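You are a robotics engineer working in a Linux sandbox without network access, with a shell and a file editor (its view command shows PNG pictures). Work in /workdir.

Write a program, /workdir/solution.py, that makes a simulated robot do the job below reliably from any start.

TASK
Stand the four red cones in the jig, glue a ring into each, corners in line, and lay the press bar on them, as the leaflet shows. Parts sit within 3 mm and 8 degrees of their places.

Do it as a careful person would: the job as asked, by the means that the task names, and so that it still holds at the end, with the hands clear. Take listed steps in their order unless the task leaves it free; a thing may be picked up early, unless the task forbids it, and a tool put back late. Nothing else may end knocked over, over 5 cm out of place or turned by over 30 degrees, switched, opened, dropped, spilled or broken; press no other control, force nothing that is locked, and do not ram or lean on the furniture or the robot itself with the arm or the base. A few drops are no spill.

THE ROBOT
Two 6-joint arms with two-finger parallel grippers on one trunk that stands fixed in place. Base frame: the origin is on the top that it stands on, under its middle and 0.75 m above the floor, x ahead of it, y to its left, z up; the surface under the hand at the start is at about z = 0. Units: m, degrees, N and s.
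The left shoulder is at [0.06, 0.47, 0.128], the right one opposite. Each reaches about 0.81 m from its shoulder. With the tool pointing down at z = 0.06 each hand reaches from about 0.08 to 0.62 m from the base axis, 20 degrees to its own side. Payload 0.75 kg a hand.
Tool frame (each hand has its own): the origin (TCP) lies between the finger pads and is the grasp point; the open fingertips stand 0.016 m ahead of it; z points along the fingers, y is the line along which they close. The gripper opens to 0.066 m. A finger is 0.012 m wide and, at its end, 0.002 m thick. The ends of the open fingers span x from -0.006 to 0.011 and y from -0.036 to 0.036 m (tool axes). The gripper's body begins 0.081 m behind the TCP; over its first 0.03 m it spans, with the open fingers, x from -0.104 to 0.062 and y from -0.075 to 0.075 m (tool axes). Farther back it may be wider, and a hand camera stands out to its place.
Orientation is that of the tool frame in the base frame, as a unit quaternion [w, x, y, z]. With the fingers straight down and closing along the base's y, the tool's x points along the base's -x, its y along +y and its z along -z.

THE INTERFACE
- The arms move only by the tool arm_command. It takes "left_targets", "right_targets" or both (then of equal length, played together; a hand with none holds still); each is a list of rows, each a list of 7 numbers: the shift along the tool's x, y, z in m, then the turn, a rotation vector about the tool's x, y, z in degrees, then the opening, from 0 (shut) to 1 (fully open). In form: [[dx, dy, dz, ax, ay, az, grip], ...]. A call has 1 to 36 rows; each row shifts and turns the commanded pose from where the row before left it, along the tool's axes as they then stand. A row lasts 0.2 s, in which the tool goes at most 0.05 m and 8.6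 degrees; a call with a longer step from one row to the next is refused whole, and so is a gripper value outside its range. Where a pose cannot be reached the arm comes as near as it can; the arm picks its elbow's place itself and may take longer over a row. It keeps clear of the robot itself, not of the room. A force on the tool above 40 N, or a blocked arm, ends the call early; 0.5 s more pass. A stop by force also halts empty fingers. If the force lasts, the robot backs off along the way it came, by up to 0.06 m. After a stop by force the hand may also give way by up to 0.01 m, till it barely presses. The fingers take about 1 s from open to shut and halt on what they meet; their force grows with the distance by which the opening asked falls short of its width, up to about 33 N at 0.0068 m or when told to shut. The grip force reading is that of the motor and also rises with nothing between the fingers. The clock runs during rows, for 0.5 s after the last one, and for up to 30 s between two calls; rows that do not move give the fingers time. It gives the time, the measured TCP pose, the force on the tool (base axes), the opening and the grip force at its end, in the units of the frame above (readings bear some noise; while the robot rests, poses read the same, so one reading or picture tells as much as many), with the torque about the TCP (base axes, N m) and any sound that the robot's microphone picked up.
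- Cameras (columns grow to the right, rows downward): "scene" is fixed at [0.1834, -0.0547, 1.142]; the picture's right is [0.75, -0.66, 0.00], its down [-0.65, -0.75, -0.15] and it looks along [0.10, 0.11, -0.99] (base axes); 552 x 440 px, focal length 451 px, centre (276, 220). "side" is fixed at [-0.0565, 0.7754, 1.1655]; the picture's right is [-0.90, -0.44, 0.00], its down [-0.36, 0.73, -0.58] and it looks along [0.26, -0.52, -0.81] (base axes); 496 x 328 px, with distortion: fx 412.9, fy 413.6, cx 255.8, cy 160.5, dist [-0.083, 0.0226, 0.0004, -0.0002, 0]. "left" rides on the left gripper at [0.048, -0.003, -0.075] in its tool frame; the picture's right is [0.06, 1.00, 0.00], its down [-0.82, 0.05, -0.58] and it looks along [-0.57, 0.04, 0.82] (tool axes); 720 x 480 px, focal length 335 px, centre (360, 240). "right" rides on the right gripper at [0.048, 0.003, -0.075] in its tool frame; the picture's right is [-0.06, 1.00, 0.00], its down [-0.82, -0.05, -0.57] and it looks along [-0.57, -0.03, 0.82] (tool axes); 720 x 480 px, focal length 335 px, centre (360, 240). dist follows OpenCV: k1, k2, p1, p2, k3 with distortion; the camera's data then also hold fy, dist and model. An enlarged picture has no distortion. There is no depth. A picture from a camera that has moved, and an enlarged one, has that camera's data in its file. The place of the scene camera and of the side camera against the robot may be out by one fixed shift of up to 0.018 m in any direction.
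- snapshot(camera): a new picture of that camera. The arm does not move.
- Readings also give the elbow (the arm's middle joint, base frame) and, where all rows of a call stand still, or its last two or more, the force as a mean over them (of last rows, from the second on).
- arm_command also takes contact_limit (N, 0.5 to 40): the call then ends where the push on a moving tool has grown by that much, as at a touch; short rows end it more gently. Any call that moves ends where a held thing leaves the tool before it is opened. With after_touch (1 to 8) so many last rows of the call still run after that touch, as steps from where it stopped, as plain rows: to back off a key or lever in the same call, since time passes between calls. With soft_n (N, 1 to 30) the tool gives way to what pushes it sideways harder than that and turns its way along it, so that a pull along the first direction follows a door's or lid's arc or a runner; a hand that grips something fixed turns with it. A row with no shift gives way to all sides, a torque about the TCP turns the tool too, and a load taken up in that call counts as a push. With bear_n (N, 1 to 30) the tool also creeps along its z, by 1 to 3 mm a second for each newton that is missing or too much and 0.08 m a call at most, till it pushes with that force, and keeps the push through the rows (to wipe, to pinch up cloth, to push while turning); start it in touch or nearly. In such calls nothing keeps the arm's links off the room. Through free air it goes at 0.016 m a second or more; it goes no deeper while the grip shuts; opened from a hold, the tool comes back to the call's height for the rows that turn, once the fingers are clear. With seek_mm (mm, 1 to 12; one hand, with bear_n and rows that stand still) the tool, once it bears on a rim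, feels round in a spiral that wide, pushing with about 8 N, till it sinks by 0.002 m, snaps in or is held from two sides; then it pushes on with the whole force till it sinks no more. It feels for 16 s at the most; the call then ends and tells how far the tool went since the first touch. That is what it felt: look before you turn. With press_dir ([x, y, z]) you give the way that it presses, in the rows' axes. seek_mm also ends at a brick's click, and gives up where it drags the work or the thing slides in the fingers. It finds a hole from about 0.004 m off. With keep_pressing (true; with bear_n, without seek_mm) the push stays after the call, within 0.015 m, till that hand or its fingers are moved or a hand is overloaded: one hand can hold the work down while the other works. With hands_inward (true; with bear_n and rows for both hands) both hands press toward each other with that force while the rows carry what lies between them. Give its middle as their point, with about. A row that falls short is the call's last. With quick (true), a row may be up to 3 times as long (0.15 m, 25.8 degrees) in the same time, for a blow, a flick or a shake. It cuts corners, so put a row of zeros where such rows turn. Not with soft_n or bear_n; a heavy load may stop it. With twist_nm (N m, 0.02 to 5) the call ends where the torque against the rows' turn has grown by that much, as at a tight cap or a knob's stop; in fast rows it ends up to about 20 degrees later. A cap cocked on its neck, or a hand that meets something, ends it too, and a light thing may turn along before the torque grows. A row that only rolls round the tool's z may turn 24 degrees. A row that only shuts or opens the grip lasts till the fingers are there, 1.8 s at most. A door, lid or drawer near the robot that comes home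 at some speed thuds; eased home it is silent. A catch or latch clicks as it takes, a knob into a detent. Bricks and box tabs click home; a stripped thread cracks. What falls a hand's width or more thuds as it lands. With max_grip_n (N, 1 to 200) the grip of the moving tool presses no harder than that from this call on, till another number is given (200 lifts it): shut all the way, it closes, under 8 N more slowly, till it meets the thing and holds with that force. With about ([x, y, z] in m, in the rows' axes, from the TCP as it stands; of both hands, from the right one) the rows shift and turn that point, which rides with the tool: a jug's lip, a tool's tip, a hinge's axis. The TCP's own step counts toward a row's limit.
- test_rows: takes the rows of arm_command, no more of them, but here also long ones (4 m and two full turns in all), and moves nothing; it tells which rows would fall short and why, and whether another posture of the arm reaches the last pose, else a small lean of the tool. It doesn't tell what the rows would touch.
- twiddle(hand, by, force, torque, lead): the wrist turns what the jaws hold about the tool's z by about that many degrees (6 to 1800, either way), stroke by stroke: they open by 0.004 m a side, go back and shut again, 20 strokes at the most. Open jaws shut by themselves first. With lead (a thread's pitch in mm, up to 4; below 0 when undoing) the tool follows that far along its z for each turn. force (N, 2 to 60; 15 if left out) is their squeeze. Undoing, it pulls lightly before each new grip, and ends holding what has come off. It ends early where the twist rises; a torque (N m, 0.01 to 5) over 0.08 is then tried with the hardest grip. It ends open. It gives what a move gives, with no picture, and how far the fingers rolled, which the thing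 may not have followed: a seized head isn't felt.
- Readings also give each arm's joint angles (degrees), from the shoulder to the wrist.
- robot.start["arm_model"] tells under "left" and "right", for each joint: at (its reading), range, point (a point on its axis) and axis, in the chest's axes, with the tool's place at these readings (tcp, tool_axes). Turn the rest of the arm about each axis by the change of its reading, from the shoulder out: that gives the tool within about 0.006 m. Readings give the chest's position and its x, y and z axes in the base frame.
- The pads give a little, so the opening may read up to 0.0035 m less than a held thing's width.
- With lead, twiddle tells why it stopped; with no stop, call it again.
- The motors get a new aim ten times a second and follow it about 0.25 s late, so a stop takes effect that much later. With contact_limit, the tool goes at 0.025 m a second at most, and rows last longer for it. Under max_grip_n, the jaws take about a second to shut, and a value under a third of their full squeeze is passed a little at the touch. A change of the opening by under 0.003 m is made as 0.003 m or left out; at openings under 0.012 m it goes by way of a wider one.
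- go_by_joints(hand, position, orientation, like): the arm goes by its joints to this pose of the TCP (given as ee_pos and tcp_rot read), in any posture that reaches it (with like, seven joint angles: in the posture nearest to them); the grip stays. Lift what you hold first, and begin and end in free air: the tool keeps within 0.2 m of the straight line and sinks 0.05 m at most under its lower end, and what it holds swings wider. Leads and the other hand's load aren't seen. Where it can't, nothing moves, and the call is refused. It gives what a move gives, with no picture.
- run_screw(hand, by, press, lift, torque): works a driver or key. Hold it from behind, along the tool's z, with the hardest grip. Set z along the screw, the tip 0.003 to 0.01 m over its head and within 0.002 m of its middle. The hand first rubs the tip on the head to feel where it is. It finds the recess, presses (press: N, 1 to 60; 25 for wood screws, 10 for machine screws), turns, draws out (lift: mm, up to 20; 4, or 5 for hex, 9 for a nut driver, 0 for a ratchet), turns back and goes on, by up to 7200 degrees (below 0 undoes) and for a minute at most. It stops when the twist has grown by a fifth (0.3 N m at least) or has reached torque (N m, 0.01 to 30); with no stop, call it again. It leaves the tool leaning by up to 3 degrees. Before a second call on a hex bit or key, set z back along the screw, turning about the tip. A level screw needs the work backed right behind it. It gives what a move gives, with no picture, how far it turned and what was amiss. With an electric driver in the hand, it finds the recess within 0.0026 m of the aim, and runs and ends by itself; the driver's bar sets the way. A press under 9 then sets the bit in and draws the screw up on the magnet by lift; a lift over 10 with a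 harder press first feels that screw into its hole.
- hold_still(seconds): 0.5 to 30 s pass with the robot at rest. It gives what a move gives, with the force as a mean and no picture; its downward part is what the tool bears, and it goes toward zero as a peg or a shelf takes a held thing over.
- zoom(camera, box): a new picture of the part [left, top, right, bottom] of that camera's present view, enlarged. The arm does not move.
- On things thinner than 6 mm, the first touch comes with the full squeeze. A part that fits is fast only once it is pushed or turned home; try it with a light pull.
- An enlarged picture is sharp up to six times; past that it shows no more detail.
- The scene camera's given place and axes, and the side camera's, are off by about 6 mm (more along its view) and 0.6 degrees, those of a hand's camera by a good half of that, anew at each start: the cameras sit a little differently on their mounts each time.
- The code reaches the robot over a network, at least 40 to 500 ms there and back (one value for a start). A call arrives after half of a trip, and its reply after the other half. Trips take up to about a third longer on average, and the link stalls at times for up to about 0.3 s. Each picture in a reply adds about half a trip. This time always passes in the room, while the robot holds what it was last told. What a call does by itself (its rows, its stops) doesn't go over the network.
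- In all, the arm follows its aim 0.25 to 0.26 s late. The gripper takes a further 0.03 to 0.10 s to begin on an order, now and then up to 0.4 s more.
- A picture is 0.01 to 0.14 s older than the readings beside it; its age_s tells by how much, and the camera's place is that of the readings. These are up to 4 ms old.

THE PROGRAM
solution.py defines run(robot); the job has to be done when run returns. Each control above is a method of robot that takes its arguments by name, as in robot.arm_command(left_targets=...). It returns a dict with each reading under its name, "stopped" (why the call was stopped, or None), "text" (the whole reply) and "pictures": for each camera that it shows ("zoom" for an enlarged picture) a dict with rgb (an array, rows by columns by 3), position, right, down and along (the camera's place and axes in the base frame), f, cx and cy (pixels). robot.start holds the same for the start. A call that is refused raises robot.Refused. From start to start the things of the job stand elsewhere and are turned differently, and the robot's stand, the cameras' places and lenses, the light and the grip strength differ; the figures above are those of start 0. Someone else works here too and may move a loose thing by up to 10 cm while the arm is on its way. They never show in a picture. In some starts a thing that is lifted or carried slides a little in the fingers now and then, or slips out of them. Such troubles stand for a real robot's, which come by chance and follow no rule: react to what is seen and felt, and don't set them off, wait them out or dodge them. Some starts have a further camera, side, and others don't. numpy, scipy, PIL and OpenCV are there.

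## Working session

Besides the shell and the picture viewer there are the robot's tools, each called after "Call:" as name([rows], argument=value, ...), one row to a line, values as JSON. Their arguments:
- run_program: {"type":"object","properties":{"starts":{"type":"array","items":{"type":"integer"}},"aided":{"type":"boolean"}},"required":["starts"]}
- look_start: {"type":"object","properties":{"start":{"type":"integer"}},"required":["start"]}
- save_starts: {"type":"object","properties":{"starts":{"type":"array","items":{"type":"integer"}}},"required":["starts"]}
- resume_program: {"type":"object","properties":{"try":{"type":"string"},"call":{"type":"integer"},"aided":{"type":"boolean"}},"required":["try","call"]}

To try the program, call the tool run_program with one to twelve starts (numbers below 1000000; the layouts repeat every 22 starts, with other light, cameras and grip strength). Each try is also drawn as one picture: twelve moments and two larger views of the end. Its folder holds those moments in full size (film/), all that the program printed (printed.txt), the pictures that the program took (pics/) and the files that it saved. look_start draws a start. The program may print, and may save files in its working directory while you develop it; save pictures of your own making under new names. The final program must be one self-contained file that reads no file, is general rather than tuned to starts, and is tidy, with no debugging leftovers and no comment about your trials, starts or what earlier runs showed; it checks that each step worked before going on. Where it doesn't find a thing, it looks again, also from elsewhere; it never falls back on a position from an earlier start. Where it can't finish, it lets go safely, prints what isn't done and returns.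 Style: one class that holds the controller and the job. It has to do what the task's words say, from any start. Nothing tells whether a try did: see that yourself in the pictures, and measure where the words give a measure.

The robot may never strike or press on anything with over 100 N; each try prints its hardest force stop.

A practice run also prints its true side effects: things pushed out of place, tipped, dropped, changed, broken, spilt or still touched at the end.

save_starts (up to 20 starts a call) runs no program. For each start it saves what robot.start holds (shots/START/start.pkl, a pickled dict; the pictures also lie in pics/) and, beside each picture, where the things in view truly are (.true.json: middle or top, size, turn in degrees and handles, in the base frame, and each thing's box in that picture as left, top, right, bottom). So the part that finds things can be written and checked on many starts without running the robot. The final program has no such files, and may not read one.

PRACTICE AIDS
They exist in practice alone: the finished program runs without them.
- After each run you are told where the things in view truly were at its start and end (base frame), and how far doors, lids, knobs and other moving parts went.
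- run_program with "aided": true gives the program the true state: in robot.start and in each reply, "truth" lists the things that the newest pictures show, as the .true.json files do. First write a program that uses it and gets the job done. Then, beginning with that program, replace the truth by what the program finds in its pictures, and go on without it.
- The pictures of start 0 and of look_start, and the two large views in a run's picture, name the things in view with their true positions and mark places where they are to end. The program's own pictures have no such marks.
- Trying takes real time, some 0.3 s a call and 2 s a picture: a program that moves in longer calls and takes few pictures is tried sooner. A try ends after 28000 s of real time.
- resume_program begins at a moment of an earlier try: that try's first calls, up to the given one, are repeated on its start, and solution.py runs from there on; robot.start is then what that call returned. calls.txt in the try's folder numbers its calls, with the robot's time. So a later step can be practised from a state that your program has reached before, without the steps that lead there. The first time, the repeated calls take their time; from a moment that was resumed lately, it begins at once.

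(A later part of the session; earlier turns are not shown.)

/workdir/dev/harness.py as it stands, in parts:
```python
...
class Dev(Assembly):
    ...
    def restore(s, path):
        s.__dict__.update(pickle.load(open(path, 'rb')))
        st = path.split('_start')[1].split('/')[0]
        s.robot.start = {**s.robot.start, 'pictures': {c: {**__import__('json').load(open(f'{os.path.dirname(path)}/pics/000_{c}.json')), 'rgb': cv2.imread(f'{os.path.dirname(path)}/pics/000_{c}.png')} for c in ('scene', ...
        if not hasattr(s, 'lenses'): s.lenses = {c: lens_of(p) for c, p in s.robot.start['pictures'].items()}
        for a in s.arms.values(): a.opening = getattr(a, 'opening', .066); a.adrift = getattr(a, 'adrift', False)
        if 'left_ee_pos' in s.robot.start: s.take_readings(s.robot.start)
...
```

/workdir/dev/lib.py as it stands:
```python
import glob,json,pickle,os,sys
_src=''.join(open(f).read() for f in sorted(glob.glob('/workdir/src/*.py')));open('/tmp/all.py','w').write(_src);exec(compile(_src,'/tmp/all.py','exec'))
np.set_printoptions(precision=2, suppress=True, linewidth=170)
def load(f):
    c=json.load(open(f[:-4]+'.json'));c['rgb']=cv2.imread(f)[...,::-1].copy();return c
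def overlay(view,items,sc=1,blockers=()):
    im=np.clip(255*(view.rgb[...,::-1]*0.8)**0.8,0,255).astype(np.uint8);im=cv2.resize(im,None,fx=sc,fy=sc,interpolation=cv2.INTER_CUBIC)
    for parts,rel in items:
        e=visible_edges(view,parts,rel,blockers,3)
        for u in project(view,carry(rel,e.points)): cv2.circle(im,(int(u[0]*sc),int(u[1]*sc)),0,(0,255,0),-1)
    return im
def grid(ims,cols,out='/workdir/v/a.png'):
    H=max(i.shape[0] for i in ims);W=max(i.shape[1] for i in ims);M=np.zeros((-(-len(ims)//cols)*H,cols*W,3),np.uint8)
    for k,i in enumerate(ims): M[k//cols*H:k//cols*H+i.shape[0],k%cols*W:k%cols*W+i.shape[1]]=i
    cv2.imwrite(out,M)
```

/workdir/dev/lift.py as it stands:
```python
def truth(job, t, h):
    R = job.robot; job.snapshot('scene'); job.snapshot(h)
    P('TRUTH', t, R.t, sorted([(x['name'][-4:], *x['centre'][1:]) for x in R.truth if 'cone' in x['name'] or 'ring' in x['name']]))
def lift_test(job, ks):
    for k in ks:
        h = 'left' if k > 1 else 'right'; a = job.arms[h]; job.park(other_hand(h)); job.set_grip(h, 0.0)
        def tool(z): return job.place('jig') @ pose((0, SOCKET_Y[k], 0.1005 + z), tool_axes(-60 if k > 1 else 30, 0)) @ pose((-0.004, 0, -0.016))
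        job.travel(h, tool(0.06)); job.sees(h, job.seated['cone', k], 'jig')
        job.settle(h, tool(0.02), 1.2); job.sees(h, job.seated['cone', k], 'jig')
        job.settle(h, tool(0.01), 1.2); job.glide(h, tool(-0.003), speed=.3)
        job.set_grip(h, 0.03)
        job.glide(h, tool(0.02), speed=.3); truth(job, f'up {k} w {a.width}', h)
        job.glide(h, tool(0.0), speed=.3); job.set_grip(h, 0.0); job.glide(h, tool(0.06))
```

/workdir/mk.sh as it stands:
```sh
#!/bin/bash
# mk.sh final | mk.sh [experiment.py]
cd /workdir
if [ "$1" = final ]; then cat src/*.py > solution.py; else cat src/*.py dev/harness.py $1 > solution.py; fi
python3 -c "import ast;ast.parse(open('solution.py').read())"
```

```bash
cd /workdir && ./lg 039_start20 150 | awk '/^\[28[3-9] /,/== glue_ring/' | grep -v -e offsets | sed -e 's/ e \[.*w / w /' | cut -c1-150 | head -40; ./lg 039_start20 200 | awk '/== lay_bar/,0' | grep -e HOLES -e ' AT ' -e == -e 'fit.*bar' -e MISS | sed -e 's/ d \[[^]]*\]//' -e 's/truth err.*yaw/yaw/' | cut -c1-130 | head -120
```

```text
[283 470s] r q [-4. 5. 120. 16. 62. -120.] dq [-0. -3.7 -2.1 -1. 5.5 1.9] e [0.06 -0.51 0.72 -0.11 -0.2 0.09] flip [0 -1 -1 -1 1 1] mm [-3.4 0.1 -0.2]
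[283 470s] AT ring 1 [89.12 -266.15 -69.96] rot [-0.11 0.23 16.92] miss 3.6 F [-0.9, -0.3, -2.7]
[284 470s] fit right ring 1 sh 0.97 n 131 odd 1 d [-0. -0. 0.5 1.2 0.7 -0.4] local [119.2 -119.5 -15.8 8.2 -0.4 25.5] truth err [2.33 -0.01 -0.43] yaw
[284 470s] CHECKPOINT 284_pick call 284
[284 470s] AGE s2 29.9 needed 8
[284 470s] route 62 gap 27 cpu 0.1
 STOP stopped in row 19 (right hand): the held thing left the tool; the commanded pose is now the measured one | time_s: 476.0 / left_ee_pos: [0.2861,
[285 476s] FORGET ring 1
[285 476s] !! TROUBLE the ring 1 slipped out of the fingers
[285 476s] == recover []
[287 480s] grip right 0.066 {} 0.0659 0.0
[288 482s] r q [62. 28. 55. 6. 85. -28.] dq [-0.6 -2.1 -6.8 -0. 8.9 0.3] w 
[288 482s] route 40 gap 60 cpu 0.0
[289 486s] r q [-2. -23. 82. 2. 111. -1.] dq [-62.4 -49.6 26.8 -6. 26.6 27.7] e [-2.14 -0.61 0.14 1.64 -0.56 -1.08] flip [0 0 1 0 0 0] mm [-0.9 -3.2 2
[289 486s] CHECKPOINT 289_recover call 289
[290 486s] fit scene jig sh 0.68 n 46 odd 0 d [-0. -0. 0. -0. 0. -0.] local 
[290 486s] fit scene bar sh 1.00 n 66 odd 0 d [0. -0. 0. -0.1 0.1 0.] local truth err [2.25 1.89 0.04] yaw -86.0 tilt 0 
[290 486s] MISS scene camera ring 2
[291 486s] fit scene ring 2 sh 1.00 n 58 odd 0 d [0. -0. -0. -0. -0. -0.] local truth err [3.1 -0.58 0.] yaw -117.0 tilt 0 
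[291 486s] fit scene ring 3 sh 0.65 n 22 odd 0 d [0. -0. -0. -0.1 0.1 -0.] local truth err [2.79 -0.01 -0.01] yaw 128.0 tilt 0 
[291 486s] fit scene bottle sh 0.61 n 19 odd 0 d [0. -0. -0. -1. -0.9 0.] local truth err [2.12 1.01 0.] yaw -68.0 tilt 0 
[292 486s] spot scene ring 0.015 [350. -112.] 0.98 46 m 0.34
[292 486s] fit scene ring 1 sh 0.98 n 46 odd 0 d [-0. -0. 0.6 -0.5 0.1 -0.] local truth err [1.32 0.23 -5.] yaw 150.0 tilt 15 
[292 486s] == glue_ring [2]
[451 769s] == lay_bar []
[451 769s] == pick ['bar']
[455 779s] fit right bar sh 0.65 n 65 odd 1 local yaw -86.0 tilt 0 
[458 784s] fit right bar sh 0.76 n 90 odd 1 local yaw -86.0 tilt 0 
[460 787s] fit right bar sh 0.92 n 131 odd 1 local yaw -86.0 tilt 0 
[462 790s] AT bar [101.97 20.08 -104.01] rot [-1.63 1.3 4.3] miss 19.7 F [0.7, -0.1, -8.5]
[463 790s] fit right bar sh 0.97 n 110 odd 1 local [123.8 -123.3 -7.4 9.5 -0.2 45.4] yaw -86.0 tilt 2 
[465 798s] fit right bar sh 0.84 n 95 odd 46 local [123.4 -123.2 -6.6 11.3 0.1 49.5] yaw -90.0 tilt 1 
[466 798s] fit scene bar sh 0.93 n 114 odd 1 local [123. -122.6 -5.5 11.3 0.9 49.4] yaw -90.0 tilt 1 
[467 798s] fit scene bar sh 0.91 n 70 odd 0 local [122.9 -122.6 -5.4 11.3 1. 49.4] yaw -90.0 tilt 1 
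[468 801s] AT bar [-0.39 -0.04 35.59] rot [-0.24 0.28 0.03] miss 3.2 F [4.3, 8.0, -1.8]
[469 802s] AT bar [-0.16 -0.78 35.38] rot [-0.4 0.12 0.01] miss 3.5 F [0.7, 1.8, -7.3]
[470 803s] AT bar [0.1 -0.26 36.27] rot [-0.15 0.05 -0.07] miss 2.4 F [1.8, 1.0, -7.4]
[471 804s] AT bar [-0.25 0.8 39.65] rot [0.02 -0.11 0.02] miss 1.5 F [0.0, 0.1, -7.8]
[472 804s] fit right bar sh 0.82 n 93 odd 0 local [123. -122.6 -5.5 11.3 0.9 49.5] yaw -90.0 tilt 3 
[473 804s] fit scene bar sh 1.00 n 126 odd 1 local [122.8 -122.3 -4.8 11.3 1.3 49.5] yaw -90.0 tilt 3 
[474 804s] fit scene bar sh 0.86 n 69 odd 1 local [122.8 -122.3 -4.8 11.3 1.3 49.5] yaw -90.0 tilt 3 
[475 807s] AT bar [0.56 0.89 33.51] rot [0.4 -0.11 -0.18] miss 2.5 F [4.8, 10.7, -1.4]
[475 807s] HOLES [[-0.1, 0.8, 5.5], [1.2, 0.8, 8.5]]
[476 808s] AT bar [-0.43 -0.86 30.14] rot [-0.01 0.11 -0.03] miss 1.8 F [1.1, 2.1, -3.6]
[476 808s] HOLES [[-0.5, -0.9, 3.7], [-0.3, -0.9, 3.6]]
[477 808s] MISS right camera cone 4
[477 808s] fit right bar sh 0.85 n 96 odd 0 local [122.6 -122.4 -4.9 11.3 1.4 49.6] yaw -90.0 tilt 3 
[478 808s] fit scene bar sh 0.99 n 127 odd 1 local [122.5 -122.2 -4.5 11.3 1.6 49.6] yaw -90.0 tilt 3 
[479 808s] fit scene bar sh 0.90 n 70 odd 0 local [122.5 -122.1 -4.5 11.3 1.6 49.6] yaw -90.0 tilt 3 
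[479 808s] HOLES [[-0.4, -1.5, 4.3], [-0.7, -1.5, 3.1]]
[480 812s] AT bar [1.17 1.05 23.56] rot [0.18 -0.21 0.27] miss 5.5 F [4.0, 8.2, -0.4]
[481 812s] MISS right camera cone 4
[481 812s] fit right bar sh 0.86 n 98 odd 0 local [121.9 -121.8 -5.2 11.8 1.7 49.7] yaw -90.0 tilt 4 
[482 812s] fit scene bar sh 0.98 n 126 odd 0 local [121.8 -121.6 -4.9 11.8 2. 49.6] yaw -90.0 tilt 4 
[483 812s] fit scene bar sh 0.83 n 67 odd 0 local [121.8 -121.6 -5. 11.8 1.9 49.6] yaw -90.0 tilt 4 
[483 812s] HOLES [[2.2, 0.8, -0.6], [0.3, 0.7, -5.2]]
[484 815s] AT bar [-0.6 -0.73 26.03] rot [-0.7 0.25 0.11] miss 6.1 F [1.4, 1.8, -7.1]
[484 815s] HOLES [[-0.1, -0.6, 2.1], [-1.0, -0.6, -3.1]]
[485 815s] MISS right camera cone 4
[485 815s] fit right bar sh 0.87 n 99 odd 0 local [121.8 -121.6 -5. 11.8 1.9 49.6] yaw -90.0 tilt 3 
[486 815s] fit scene bar sh 1.00 n 128 odd 0 local [121.6 -121.5 -4.7 11.8 2.1 49.6] yaw -90.0 tilt 3 
[487 815s] fit scene bar sh 0.89 n 72 odd 0 local [121.6 -121.5 -4.6 11.8 2.1 49.6] yaw -90.0 tilt 3 
[487 815s] HOLES [[0.1, -0.5, 2.2], [-1.4, -0.6, -2.8]]
[488 818s] AT bar [0.01 0.6 21.85] rot [0.24 -0.14 -0.1] miss 3.6 F [3.3, 7.1, -3.1]
[489 818s] MISS right camera cone 4
[489 818s] fit right bar sh 0.83 n 95 odd 0 local [121.2 -121.2 -5.3 12.1 2.2 49.6] yaw -90.0 tilt 4 
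[490 818s] MISS scene camera cone 1
[490 818s] fit scene bar sh 0.91 n 116 odd 0 local [121.1 -121.1 -5.1 12.1 2.3 49.5] yaw -90.0 tilt 4 
[491 818s] fit scene bar sh 0.79 n 67 odd 0 local [121.1 -121.1 -5.1 12.2 2.3 49.5] yaw -90.0 tilt 4 
[491 818s] HOLES [[-0.2, 0.4, -2.9], [0.4, 0.4, -5.8]]
[492 821s] AT bar [-0.2 -0.98 27.01] rot [-0.31 0.29 -0.04] miss 4.9 F [-0.6, 0.0, -8.9]
[492 821s] HOLES [[-0.3, -0.9, 1.7], [-0.0, -0.9, -0.6]]
[493 821s] MISS right camera cone 4
[493 821s] fit right bar sh 0.82 n 94 odd 0 local [121.1 -121.1 -5.2 12.2 2.3 49.5] yaw -90.0 tilt 4 
[494 821s] fit scene bar sh 0.98 n 124 odd 0 local [121. -121. -5. 12.2 2.4 49.5] yaw -90.0 tilt 4 
[495 821s] fit scene bar sh 0.83 n 70 odd 0 local [121.1 -121. -5. 12.2 2.4 49.5] yaw -90.0 tilt 4 
[495 821s] HOLES [[-0.3, -0.9, 1.8], [0.2, -0.9, -0.6]]
[496 825s] AT bar [0.97 1.89 27.49] rot [1.08 -0.22 0.06] miss 9.9 F [3.9, 7.6, 1.4]
[497 825s] fit right bar sh 0.87 n 98 odd 0 local [120.8 -120.9 -5.7 12.5 2.3 49.5] yaw -90.0 tilt 4 
[498 825s] MISS scene camera cone 1
[498 825s] fit scene bar sh 0.87 n 111 odd 0 local [120.7 -120.8 -5.5 12.5 2.4 49.4] yaw -90.0 tilt 4 
[499 825s] fit scene bar sh 0.82 n 73 odd 1 local [120.8 -120.8 -5.6 12.5 2.3 49.4] yaw -90.0 tilt 4 
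[499 825s] HOLES [[1.1, 1.3, -1.2], [0.5, 1.3, 2.6]]
[500 828s] AT bar [-0.53 -1.57 27.95] rot [-0.22 -0.1 0.17] miss 4.1 F [-2.2, -6.6, -8.7]
[500 828s] HOLES [[0.1, -1.5, 2.3], [-1.2, -1.5, 0.6]]
[501 829s] AT bar [-1.17 -1.82 30.44] rot [-0.3 0.01 -0.13] miss 2.5 F [-3.3, -7.9, -8.6]
[501 829s] HOLES [[-1.6, -1.8, 5.0], [-0.7, -1.8, 2.8]]
[502 830s] AT bar [1.11 0.73 33.32] rot [-0.05 -0.06 -0.19] miss 2.3 F [-5.4, -7.9, -8.1]
[502 830s] HOLES [[0.4, 0.7, 7.0], [1.8, 0.7, 6.6]]
[503 831s] AT bar [0.65 1.72 33.32] rot [0.26 0.07 0.23] miss 2.7 F [3.4, 6.6, -3.2]
[503 831s] HOLES [[1.5, 1.7, 5.8], [-0.2, 1.7, 7.8]]
[504 832s] AT bar [0.77 0.57 26.19] rot [0.11 -0.09 0.18] miss 5.5 F [5.3, 10.8, -2.2]
[504 832s] HOLES [[1.4, 0.5, -0.7], [0.1, 0.5, 0.1]]
[505 833s] AT bar [-1.77 -1.57 30.38] rot [-0.46 0.19 -0.35] miss 2.8 F [0.1, 0.2, -8.3]
[505 833s] HOLES [[-3.0, -1.5, 5.6], [-0.4, -1.5, 2.2]]
[506 834s] AT bar [-0.33 0.09 31.26] rot [-0.04 -0.05 -0.28] miss 0.7 F [-0.8, 1.2, -8.0]
[506 834s] HOLES [[-1.4, 0.1, 4.9], [0.7, 0.1, 4.6]]
[507 835s] AT bar [1.33 -0.02 32.95] rot [0.03 -0.18 0.21] miss 2.0 F [-1.8, -1.2, -8.6]
[507 835s] HOLES [[2.1, -0.0, 6.3], [0.5, -0.0, 6.6]]
[508 836s] AT bar [0.02 1.54 33.05] rot [0.43 0.08 0.24] miss 2.3 F [1.4, 4.5, -4.1]
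[508 836s] HOLES [[0.9, 1.5, 5.0], [-0.8, 1.4, 8.1]]
[509 837s] AT bar [1.23 0.06 32.13] rot [0.13 -0.22 -0.12] miss 1.4 F [4.5, 8.5, -2.1]
[509 837s] HOLES [[0.7, 0.0, 5.2], [1.6, 0.0, 6.1]]
[510 837s] fit right bar sh 0.88 n 100 odd 0 local [120.9 -120.9 -5.6 12.4 2.2 49.5] yaw -90.0 tilt 4 
[511 837s] fit scene bar sh 0.90 n 114 odd 0 local [120.8 -120.8 -5.4 12.5 2.4 49.4] yaw -90.0 tilt 4 
[512 837s] fit scene bar sh 0.77 n 70 odd 0 local [120.8 -120.7 -5.4 12.5 2.4 49.4] yaw -90.0 tilt 4 
[512 837s] HOLES [[0.5, 0.0, 4.7], [2.0, 0.0, 7.0]]
[513 839s] AT bar [0.23 -1.53 32.27] rot [-0.12 0.14 -0.27] miss 1.9 F [-2.8, -6.7, -6.9]
[513 839s] HOLES [[-0.7, -1.5, 6.2], [1.3, -1.5, 5.3]]
[514 840s] AT bar [-0.04 0.54 31.96] rot [-0.04 0.04 0.05] miss 0.7 F [-5.2, -8.8, -8.8]
[514 840s] HOLES [[0.2, 0.5, 5.6], [-0.2, 0.5, 5.3]]
[515 840s] fit right bar sh 0.83 n 94 odd 0 local [120.8 -120.8 -5.5 12.5 2.4 49.4] yaw -90.0 tilt 4 
[516 840s] fit scene bar sh 0.95 n 120 odd 0 local [120.7 -120.7 -5.3 12.5 2.5 49.4] yaw -90.0 tilt 4 
[517 840s] fit scene bar sh 0.81 n 73 odd 0 local [120.7 -120.7 -5.3 12.5 2.5 49.4] yaw -90.0 tilt 4 
[517 840s] HOLES [[0.4, 0.5, 5.9], [-0.5, 0.5, 5.1]]
[518 844s] AT bar [0.65 2.4 27.81] rot [0.89 -0.39 0.23] miss 10.2 F [3.3, 4.0, 3.8]
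[519 844s] fit right bar sh 0.86 n 97 odd 0 local [120.6 -120.6 -5.5 12.6 2.5 49.4] yaw -90.0 tilt 5 
[520 844s] fit scene bar sh 0.82 n 104 odd 0 local [120.5 -120.5 -5.4 12.7 2.7 49.3] yaw -90.0 tilt 5 
[521 844s] fit scene bar sh 0.74 n 70 odd 0 local [120.5 -120.4 -5.4 12.7 2.6 49.3] yaw -90.0 tilt 5 
[521 844s] HOLES [[1.3, 2.1, -1.0], [0.0, 2.0, 4.1]]
[522 846s] AT bar [-1.52 -1.51 21.32] rot [-0.71 0.46 -0.15] miss 10.9 F [-3.9, -8.3, -7.1]
[522 846s] HOLES [[-2.0, -1.3, -2.6], [-0.9, -1.4, -7.8]]
[523 848s] AT bar [0. -1.33 26.69] rot [-0.78 0.21 -0.06] miss 5.5 F [0.2, -0.3, -9.1]
[523 848s] HOLES [[-0.2, -1.1, 3.1], [0.3, -1.2, -2.7]]
[524 849s] AT bar [-0.02 1.26 30.75] rot [0.12 0.15 -0.03] miss 1.4 F [0.0, 1.4, -7.2]
[524 849s] HOLES [[-0.1, 1.2, 3.8], [0.1, 1.2, 4.7]]
[525 850s] AT bar [1.08 0.91 33.01] rot [0.29 -0.33 -0.05] miss 2.1 F [5.0, 8.5, -3.3]
[525 850s] HOLES [[0.8, 0.9, 5.4], [1.2, 0.8, 7.6]]
[526 851s] AT bar [-0.24 0.2 32.02] rot [0.04 -0.09 -0.04] miss 0.7 F [2.5, 4.2, -2.2]
[526 851s] HOLES [[-0.4, 0.2, 5.4], [-0.1, 0.2, 5.7]]
[527 851s] fit right bar sh 0.90 n 102 odd 0 local [120.7 -120.6 -5.1 12.5 2.6 49.3] yaw -90.0 tilt 4 
[528 851s] fit scene bar sh 0.83 n 106 odd 0 local [120.7 -120.6 -5. 12.6 2.7 49.3] yaw -90.0 tilt 4 
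[529 851s] fit scene bar sh 0.78 n 72 odd 0 local [120.7 -120.5 -5. 12.6 2.7 49.3] yaw -90.0 tilt 4 
[529 851s] HOLES [[-0.9, 0.0, 4.3], [-0.6, -0.0, 7.1]]
[530 854s] AT bar [-0.86 0.84 24.26] rot [0.45 0.15 0.18] miss 6.2 F [1.5, 1.2, -1.8]
[531 854s] fit right bar sh 0.87 n 99 odd 0 local [120.8 -120.4 -5. 12.5 2.7 49.4] yaw -90.0 tilt 4 
[532 854s] fit scene bar sh 0.90 n 114 odd 0 local [120.7 -120.4 -4.8 12.5 2.8 49.4] yaw -90.0 tilt 4 
[533 854s] fit scene bar sh 0.84 n 79 odd 0 local [120.8 -120.3 -4.8 12.5 2.7 49.4] yaw -90.0 tilt 4 
[533 854s] HOLES [[-0.4, 0.8, -4.1], [-0.8, 0.8, -0.6]]
[534 857s] AT bar [-0.25 -1.69 28.13] rot [-0. 0.18 -0.03] miss 3.9 F [-3.3, -6.4, -7.8]
[534 857s] HOLES [[-0.3, -1.7, 1.7], [-0.1, -1.7, 1.6]]
[535 858s] AT bar [0.14 -0.9 32.61] rot [-0.08 0.09 0.08] miss 1.5 F [-3.5, -8.9, -8.7]
[535 858s] HOLES [[0.4, -0.9, 6.4], [-0.1, -0.9, 5.8]]
[536 858s] fit right bar sh 0.86 n 98 odd 0 local [120.8 -120.3 -4.7 12.5 2.8 49.4] yaw -90.0 tilt 5 
```

```bash
cd /workdir && python3 - <<'E'
exec(open('dev/lib.py').read())
d='runs/039_start20/'
grid([cv2.imread(d+f) for f in ('o465_right.jpg','o472_right.jpg','o520_scene.jpg','o521_scene.jpg')],2)
E
./lg 039_start20 230 | awk '/^\[46[4-9] /,/^\[476 /' | cut -c1-200 | head -30;  ./lg 039_start20 200 | awk '/TROUBLE the bar/,0' | grep -e HOLES -e ' AT ' -e == -e 'fit.*bar' -e SEAT | sed -e 's/ d \[[^]]*\]//' -e 's/truth err.*yaw/yaw/' | cut -c1-130 | head -70
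```

```text
[464 798s] r q [62. 24. 56. 3. 92. -28.] dq [8.8 -21.8 6.5 -2.1 12.3 14.1] e [-0.04 -0.66 -1.03 -0.13 0.36 0.06] flip [0 1 1 1 -1 0] mm [0.8 -0.1 11.3] w 21.7
[465 798s] fit right bar sh 0.84 n 95 odd 46 d [0.1 0.6 0.1 -0.4 -1.3 -4.3] local [123.4 -123.2 -6.6 11.3 0.1 49.5] truth err [1.61 0.21 0.36] yaw -90.0 tilt 1 
[466 798s] fit scene jig sh 0.97 n 84 odd 0 d [-0. -0. 0. 0. -0. 0.1] local 
[466 798s] fit scene cone 1 sh 0.64 n 30 odd 0 d [-0. 0. -0. 0. -0. -0.] local [-0. -0.1 -120.2 -0.1 -150.8 116.4] truth err [1.93 0.17 -0.49] yaw -30.0 tilt 0 
[466 798s] fit scene bar sh 0.93 n 114 odd 1 d [-0. 1.2 0.1 -1.3 -0.5 0.2] local [123. -122.6 -5.5 11.3 0.9 49.4] truth err [1.82 -0.27 0.48] yaw -90.0 tilt 1 
[467 798s] fit scene jig sh 0.86 n 50 odd 0 d [0. -0. -0. 0. 0. 0.] local 
[467 798s] fit scene bar sh 0.91 n 70 odd 0 d [0. 0.1 -0. -0. 0.2 0.3] local [122.9 -122.6 -5.4 11.3 1. 49.4] truth err [1.84 -0.04 1.7] yaw -90.0 tilt 1 
[468 801s] r q [63. 24. 62. 2. 87. -28.] dq [0.9 -0.2 5.7 -1.9 -5. 0.6] e [-0.03 0.23 0.16 0.13 -0.03 -0.05] flip [0 -1 0 -1 0 0] mm [-0.2 0. -2.9] w 21.7
[468 801s] AT bar [-0.39 -0.04 35.59] rot [-0.24 0.28 0.03] miss 3.2 F [4.3, 8.0, -1.8]
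[469 802s] r q [63. 24. 62. 2. 87. -27.] dq [0. -0.2 -0.2 -0.1 0.1 0.1] e [0.02 0.16 0.31 -0.08 -0.07 -0.01] flip [0 0 -1 0 0 0] mm [-0.1 -0.5 -3.2] w 21.7
[469 802s] AT bar [-0.16 -0.78 35.38] rot [-0.4 0.12 0.01] miss 3.5 F [0.7, 1.8, -7.3]
[470 803s] r q [63. 24. 62. 2. 87. -27.] dq [-0. -0.2 -0.3 0.1 0.1 0.] e [-0.01 0.05 0.34 -0.03 -0.24 0.05] flip [0 0 0 1 0 0] mm [0.1 -0.2 -2.2] w 21.7
[470 803s] AT bar [0.1 -0.26 36.27] rot [-0.15 0.05 -0.07] miss 2.4 F [1.8, 1.0, -7.4]
[471 804s] r q [63. 24. 62. 2. 87. -27.] dq [0. -0. -0.3 0. 0.2 -0.] e [0.12 0.07 -0.33 -0.11 0.19 0.1] flip [0 0 0 0 1 0] mm [-0.4 0.7 1.2] w 21.7
[471 804s] AT bar [-0.25 0.8 39.65] rot [0.02 -0.11 0.02] miss 1.5 F [0.0, 0.1, -7.8]
[472 804s] fit right bar sh 0.82 n 93 odd 0 d [0. -0.1 -0. 0.1 0. -0.1] local [123. -122.6 -5.5 11.3 0.9 49.5] truth err [1.32 0.53 -0.03] yaw -90.0 tilt 3 
[473 804s] fit scene jig sh 0.96 n 86 odd 0 d [-0. -0. 0. 0. -0. 0.] local 
[473 804s] fit scene cone 1 sh 0.65 n 30 odd 0 d [0. 0. -0. -0. -0. -0.] local [-0. -0.1 -120.2 -0.1 -150.7 116.4] truth err [1.93 0.21 -0.49] yaw -30.0 tilt 0 
[473 804s] fit scene bar sh 1.00 n 126 odd 1 d [0. 0.7 0. -0.7 -0.3 0.1] local [122.8 -122.3 -4.8 11.3 1.3 49.5] truth err [0.88 0.21 0.07] yaw -90.0 tilt 3 
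[474 804s] fit scene jig sh 0.92 n 57 odd 0 d [0. -0. -0. 0. 0. 0.] local 
[474 804s] fit scene bar sh 0.86 n 69 odd 1 d [0.1 -0. -0.1 0.1 0.3 0.4] local [122.8 -122.3 -4.8 11.3 1.3 49.5] truth err [1. 0.49 0.42] yaw -90.0 tilt 3 
[475 807s] r q [63. 23. 64. 1. 85. -27.] dq [0.1 -0.3 2.1 -0.5 -1.9 0.] e [-0.05 -0.17 -0.09 0.06 -0.15 0.14] flip [0 0 1 -1 -1 0] mm [0.4 0.4 2.1] w 21.7
[475 807s] AT bar [0.56 0.89 33.51] rot [0.4 -0.11 -0.18] miss 2.5 F [4.8, 10.7, -1.4]
[475 807s] HOLES [[-0.1, 0.8, 5.5], [1.2, 0.8, 8.5]]
[476 808s] r q [63. 23. 64. 1. 85. -27.] dq [0. 0.2 0.1 -0.1 0.2 -0.1] e [-0.05 -0.21 0.58 0.09 -0.32 -0.02] flip [0 1 0 0 1 -1] mm [-0.4 -0.9 -1.4] w 21.7
[551 870s] == recover []
[553 875s] AT bar [-0.13 0.53 71.95] rot [0.35 -0.24 0.19] miss 2.7 F [-4.8, -9.3, -9.8]
[555 879s] fit right bar sh 0.83 n 95 odd 0 local [121. -120.2 -4.1 12.4 3.1 49.3] yaw -86.0 tilt 4 
[555 879s] == set_down ['right']
[556 882s] AT bar [106.26 27.13 -113.28] rot [0.14 -0.09 4.64] miss 4.9 F [8.2, 11.1, -3.9]
[557 883s] AT bar [106.05 27.2 -113.39] rot [0.23 -0.33 4.62] miss 4.9 F [6.2, 7.0, 2.8]
[561 891s] fit scene bar sh 0.99 n 93 odd 0 local yaw -85.0 tilt 0 
[561 891s] == lay_bar []
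[561 891s] == pick ['bar']
[563 896s] fit right bar sh 0.91 n 144 odd 2 local yaw -85.0 tilt 0 
[566 900s] fit right bar sh 0.85 n 100 odd 1 local yaw -85.0 tilt 0 
[569 903s] fit right bar sh 0.85 n 123 odd 1 local yaw -85.0 tilt 0 
[571 907s] AT bar [105.27 23.35 -99.17] rot [-1.43 1.01 5.23] miss 14.2 F [-2.5, -3.5, -7.8]
[572 907s] fit right bar sh 0.89 n 99 odd 0 local [122.6 -123.1 -6.9 8.8 0.3 44.3] yaw -85.0 tilt 1 
[574 912s] fit right bar sh 0.93 n 104 odd 57 local [123.7 -123.9 -8.8 9.7 -1.1 50.1] yaw -90.0 tilt 1 
[575 912s] fit scene bar sh 0.86 n 107 odd 2 local [123.3 -123.5 -7.9 9.8 -0.5 50.] yaw -90.0 tilt 1 
[576 912s] fit scene bar sh 0.96 n 75 odd 1 local [123.4 -123.6 -8.2 9.8 -0.6 50.] yaw -90.0 tilt 1 
[577 916s] AT bar [-1.37 0.84 40.32] rot [0.34 -0.29 -0.11] miss 2.9 F [1.0, 2.8, -1.5]
[578 917s] AT bar [-0.79 -1.08 39.02] rot [-0.15 -0.16 -0.02] miss 1.7 F [-4.6, -8.8, -9.0]
[579 917s] fit right bar sh 0.88 n 99 odd 0 local [123.6 -123.7 -8.4 9.7 -0.8 50.1] yaw -90.0 tilt 1 
[580 917s] fit scene bar sh 0.86 n 108 odd 0 local [123.5 -123.6 -8.3 9.7 -0.8 50.1] yaw -90.0 tilt 1 
[581 917s] fit scene bar sh 0.86 n 67 odd 1 local [123.6 -123.6 -8.2 9.7 -0.8 50.1] yaw -90.0 tilt 1 
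[582 920s] AT bar [0.98 1.6 32.08] rot [0.57 -0.07 0.1] miss 1.9 F [1.0, 2.3, -2.2]
[582 920s] HOLES [[1.3, 1.5, 3.5], [0.6, 1.5, 7.7]]
[583 921s] AT bar [1.18 0.12 31.67] rot [0.24 -0.08 0.11] miss 1.3 F [-0.3, -1.7, -5.0]
[583 921s] HOLES [[1.6, 0.1, 4.3], [0.8, 0.1, 6.1]]
[584 922s] AT bar [0.98 -0.79 31.46] rot [-0. -0.13 -0.38] miss 1.5 F [-0.5, -3.8, -5.6]
[584 922s] HOLES [[-0.5, -0.8, 5.0], [2.4, -0.8, 5.0]]
[585 923s] AT bar [-1.61 -1.8 30.28] rot [-0.5 0.31 -0.02] miss 2.8 F [-4.0, -8.3, -8.9]
[585 923s] HOLES [[-1.6, -1.7, 5.6], [-1.5, -1.7, 1.9]]
[586 924s] AT bar [-0.51 0.13 30.77] rot [-0. 0.14 0.29] miss 1.1 F [-4.5, -8.3, -7.9]
[586 924s] HOLES [[0.6, 0.1, 4.3], [-1.5, 0.1, 4.3]]
[587 924s] AT bar [0.51 0.9 32.25] rot [-0.16 -0. -0.03] miss 1.4 F [-3.6, -8.0, -7.3]
[587 924s] HOLES [[0.4, 0.9, 6.3], [0.6, 0.9, 5.2]]
[588 924s] fit right bar sh 0.89 n 100 odd 0 local [123.6 -123.6 -8.4 9.7 -0.8 50.1] yaw -90.0 tilt 1 
[589 924s] fit scene bar sh 0.94 n 116 odd 0 local [123.5 -123.5 -8.2 9.7 -0.7 50.1] yaw -90.0 tilt 1 
[590 924s] fit scene bar sh 0.86 n 66 odd 0 local [123.6 -123.4 -8.2 9.7 -0.7 50.1] yaw -90.0 tilt 1 
[590 924s] HOLES [[-0.0, 0.8, 6.7], [0.8, 0.8, 5.0]]
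[591 928s] AT bar [0.77 1.11 15.62] rot [0.03 -0.09 -0.07] miss 3.2 F [5.6, 9.5, -2.8]
[592 928s] fit right bar sh 0.94 n 105 odd 0 local [123.5 -123.6 -7.5 9.5 -0.4 50.5] yaw -90.0 tilt 0 
[593 928s] fit scene bar sh 0.93 n 116 odd 0 local [123.4 -123.5 -7.3 9.6 -0.2 50.4] yaw -90.0 tilt 0 
[594 928s] fit scene bar sh 0.84 n 66 odd 0 local [123.4 -123.5 -7.3 9.6 -0.2 50.4] yaw -90.0 tilt 0 
[594 928s] HOLES [[0.8, 1.3, -12.1], [0.7, 1.3, -9.4]]
[595 931s] AT bar [0.43 0.33 2.95] rot [0.21 0.07 -0.06] miss 2.2 F [1.2, 3.3, -5.8]
[598 934s] fit right bar sh 0.92 n 87 odd 1 local [0.7 1.2 0.1 0.8 1. 117.9] yaw -90.0 tilt 1 
[598 934s] SEAT bar 0 [0.7 1.2 0.1 0.8 1. 1.4] True
[598 934s] == recover []
```

View /workdir/v/a.png

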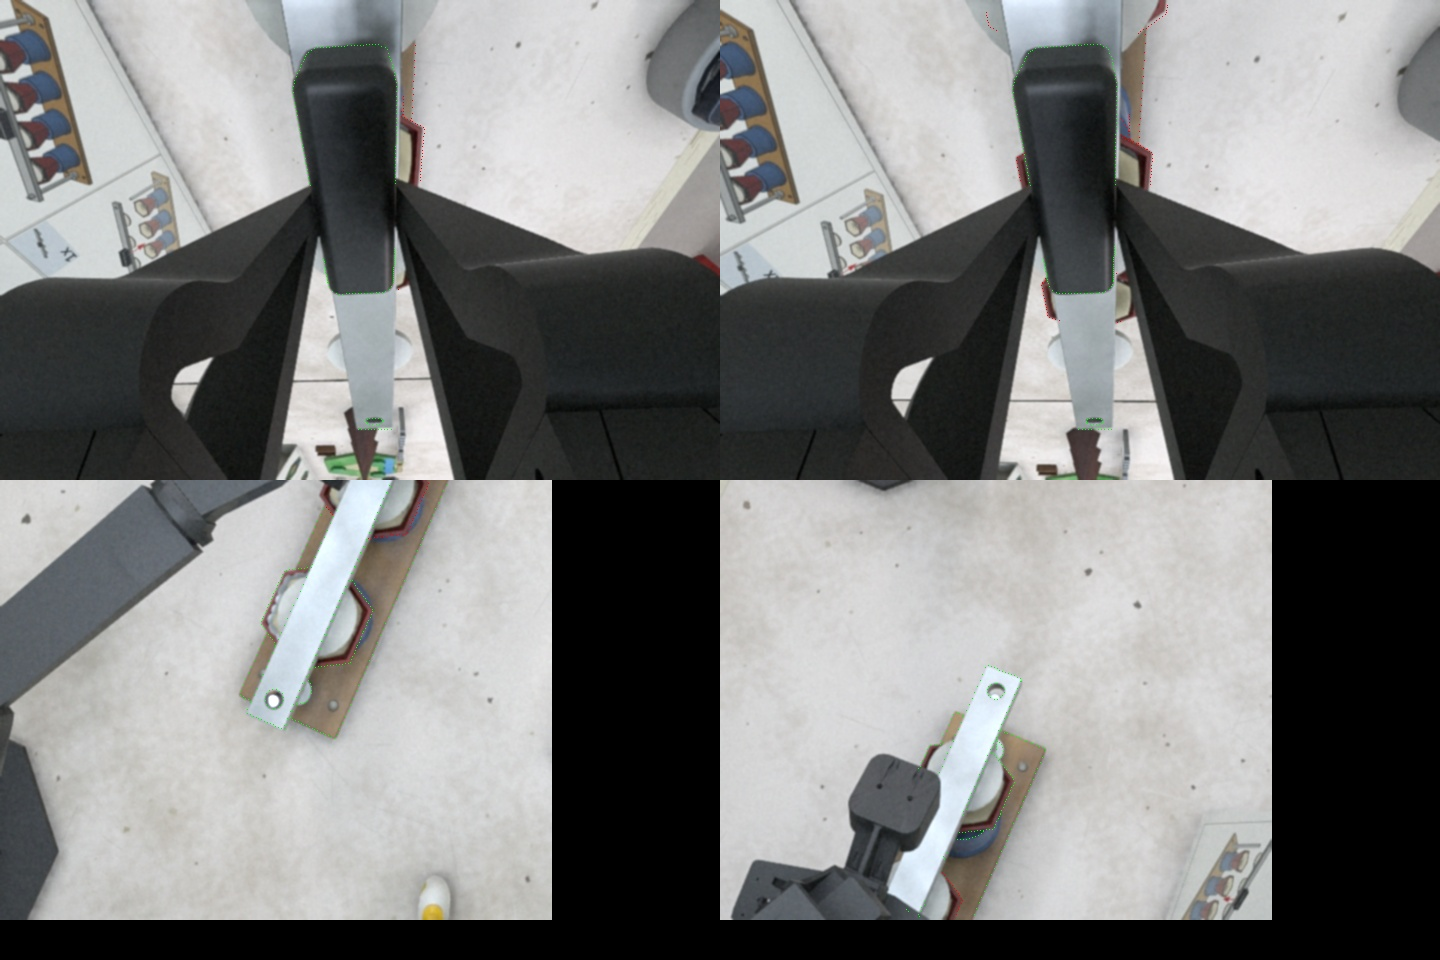

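```bash
cd /workdir && ls runs/039_start20/cp_* | tail -12 && cat dev/lift.py > dev/x11.py && cat >> dev/x11.py <<'E'
def main(job):
    job.restore('/workdir/runs/039_start20/' + sorted(f for f in os.listdir('/workdir/runs/039_start20') if 'glue_ring' in f)[-1])
    lift_test(job, (3, 2, 1, 0))
E
./mk.sh dev/x11.py
```

```text
runs/039_start20/cp_340_glue_ring.pkl
runs/039_start20/cp_351_pick.pkl
runs/039_start20/cp_388_pick.pkl
runs/039_start20/cp_397_glue_ring.pkl
runs/039_start20/cp_409_pick.pkl
runs/039_start20/cp_441_pick.pkl
runs/039_start20/cp_449_glue_ring.pkl
runs/039_start20/cp_463_pick.pkl
runs/039_start20/cp_560_recover.pkl
runs/039_start20/cp_572_pick.pkl
runs/039_start20/cp_598_lay_bar.pkl
runs/039_start20/cp_600_recover.pkl
```

Call:
resume_program(try="039_start20", call=449, aided=true)

```text
start 20: the program ran to its end; ended at 895 s after 76 calls; force stops 0; side effects: none; picture: runs/040_start20/film.png
truly, at the start (base frame, m): red cone middle [0.27, 0.284, 0.018], turned 95.0 degrees; cream ring middle [0.163, -0.332, 0.008], turned 128.0 degrees; red cone middle [0.27, 0.396, 0.018], turned 86.0 degrees; cream ring middle [0.11, -0.081, 0.008], turned 0.0 degrees; red cone middle [0.4, 0.286, 0.018], turned 84.0 degrees; cream ring middle [0.275, -0.361, 0.008], turned -117.0 degrees; red cone middle [0.4, 0.394, 0.018], turned 93.0 degrees; cream ring middle [0.376, -0.445, 0.008], turned 167.0 degrees; press bar middle [0.388, -0.006, 0.024], turned -86.0 degrees; gel glue bottle middle [0.444, -0.339, 0.054], turned -67.0 degrees
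truly, at the end (base frame, m): red cone middle [0.283, 0.12, 0.067], turned 90.0 degrees; cream ring middle [0.283, -0.081, 0.109], turned 30.0 degrees; red cone middle [0.283, -0.08, 0.067], turned -30.0 degrees; cream ring middle [0.283, 0.12, 0.109], turned -31.0 degrees; red cone middle [0.258, 0.492, 0.018], turned 52.0 degrees; cream ring middle [0.227, 0.516, 0.031], turned -101.0 degrees; red cone middle [0.283, -0.18, 0.067], turned -30.0 degrees; cream ring middle [0.283, -0.18, 0.109], turned -149.0 degrees; press bar middle [0.389, -0.005, 0.024], turned -86.0 degrees; gel glue bottle middle [0.444, -0.343, 0.054], turned -68.0 degrees; leaflet middle [0.572, 0.0, 0.133], turned -88.0 degrees
```

```bash
cd /workdir && grep -e TRUTH -e Error runs/040_start20/log.txt | cut -c1-420
```

```text
TRUTH up 3 w 0.0046 800.9 [('cone', -0.18, 0.067), ('cone', -0.08, 0.067), ('cone', 0.02, 0.067), ('cone', 0.121, 0.082), ('ring', -0.18, 0.109), ('ring', -0.08, 0.109), ('ring', 0.02, 0.109), ('ring', 0.12, 0.124)]
TRUTH up 2 w 0.0003 825.8 [('cone', -0.18, 0.067), ('cone', -0.08, 0.067), ('cone', 0.02, 0.087), ('cone', 0.12, 0.067), ('ring', -0.18, 0.109), ('ring', -0.08, 0.109), ('ring', 0.019, 0.128), ('ring', 0.12, 0.109)]
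TRUTH up 1 w 0.0064 866.7 [('cone', -0.18, 0.067), ('cone', -0.08, 0.082), ('cone', 0.12, 0.067), ('cone', 0.492, 0.018), ('ring', -0.18, 0.109), ('ring', -0.079, 0.124), ('ring', 0.12, 0.109), ('ring', 0.516, 0.031)]
TRUTH up 0 w 0.0013 890.2 [('cone', -0.18, 0.084), ('cone', -0.08, 0.067), ('cone', 0.12, 0.067), ('cone', 0.492, 0.018), ('ring', -0.179, 0.126), ('ring', -0.081, 0.109), ('ring', 0.12, 0.109), ('ring', 0.516, 0.031)]
```

```bash
cd /workdir && sed -n 205,250p runs/039_start20/calls.txt | cut -c1-150; python3 - <<'E'
import re,numpy as np
for s in (19,20,21,1,11,12,8,15):
    L=open(f'/workdir/runs/039_start{s}/calls.txt').read().split('\n')
    print(s,L[3][:100])
E
```

```text
205 326.1 s arm_command
206 326.3 s snapshot
207 327.2 s zoom
208 329.1 s arm_command
209 330.1 s arm_command
210 330.3 s snapshot
211 331.0 s zoom
212 332.6 s arm_command
213 333.7 s arm_command
214 337.4 s arm_command
215 341.2 s arm_command
216 342.5 s arm_command
217 350.8 s arm_command
218 351.0 s snapshot
219 352.1 s zoom
220 354.3 s arm_command
221 355.2 s arm_command
222 356.9 s arm_command
223 358.9 s arm_command
224 365.0 s arm_command
225 369.9 s arm_command
226 370.1 s snapshot
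227 372.2 s arm_command
228 372.5 s snapshot
229 374.2 s arm_command
230 375.3 s arm_command
231 375.5 s snapshot
232 377.6 s arm_command
233 379.2 s arm_command
234 379.4 s snapshot
235 384.2 s arm_command
236 384.5 s snapshot
237 387.1 s arm_command
238 387.3 s snapshot
239 389.7 s arm_command
240 391.1 s arm_command
241 393.0 s arm_command
242 393.2 s snapshot
243 394.6 s snapshot
244 395.2 s zoom
245 395.6 s zoom
246 396.0 s zoom
247 396.5 s zoom
248 404.4 s arm_command
249 409.3 s arm_command
250 409.5 s snapshot
19 4 3.7 s arm_command
20 4 4.1 s arm_command
21 4 3.8 s arm_command
1 4 3.3 s arm_command
11 4 3.2 s arm_command
12 4 3.5 s arm_command
8 4 4.3 s arm_command
15 4 3.2 s arm_command
```

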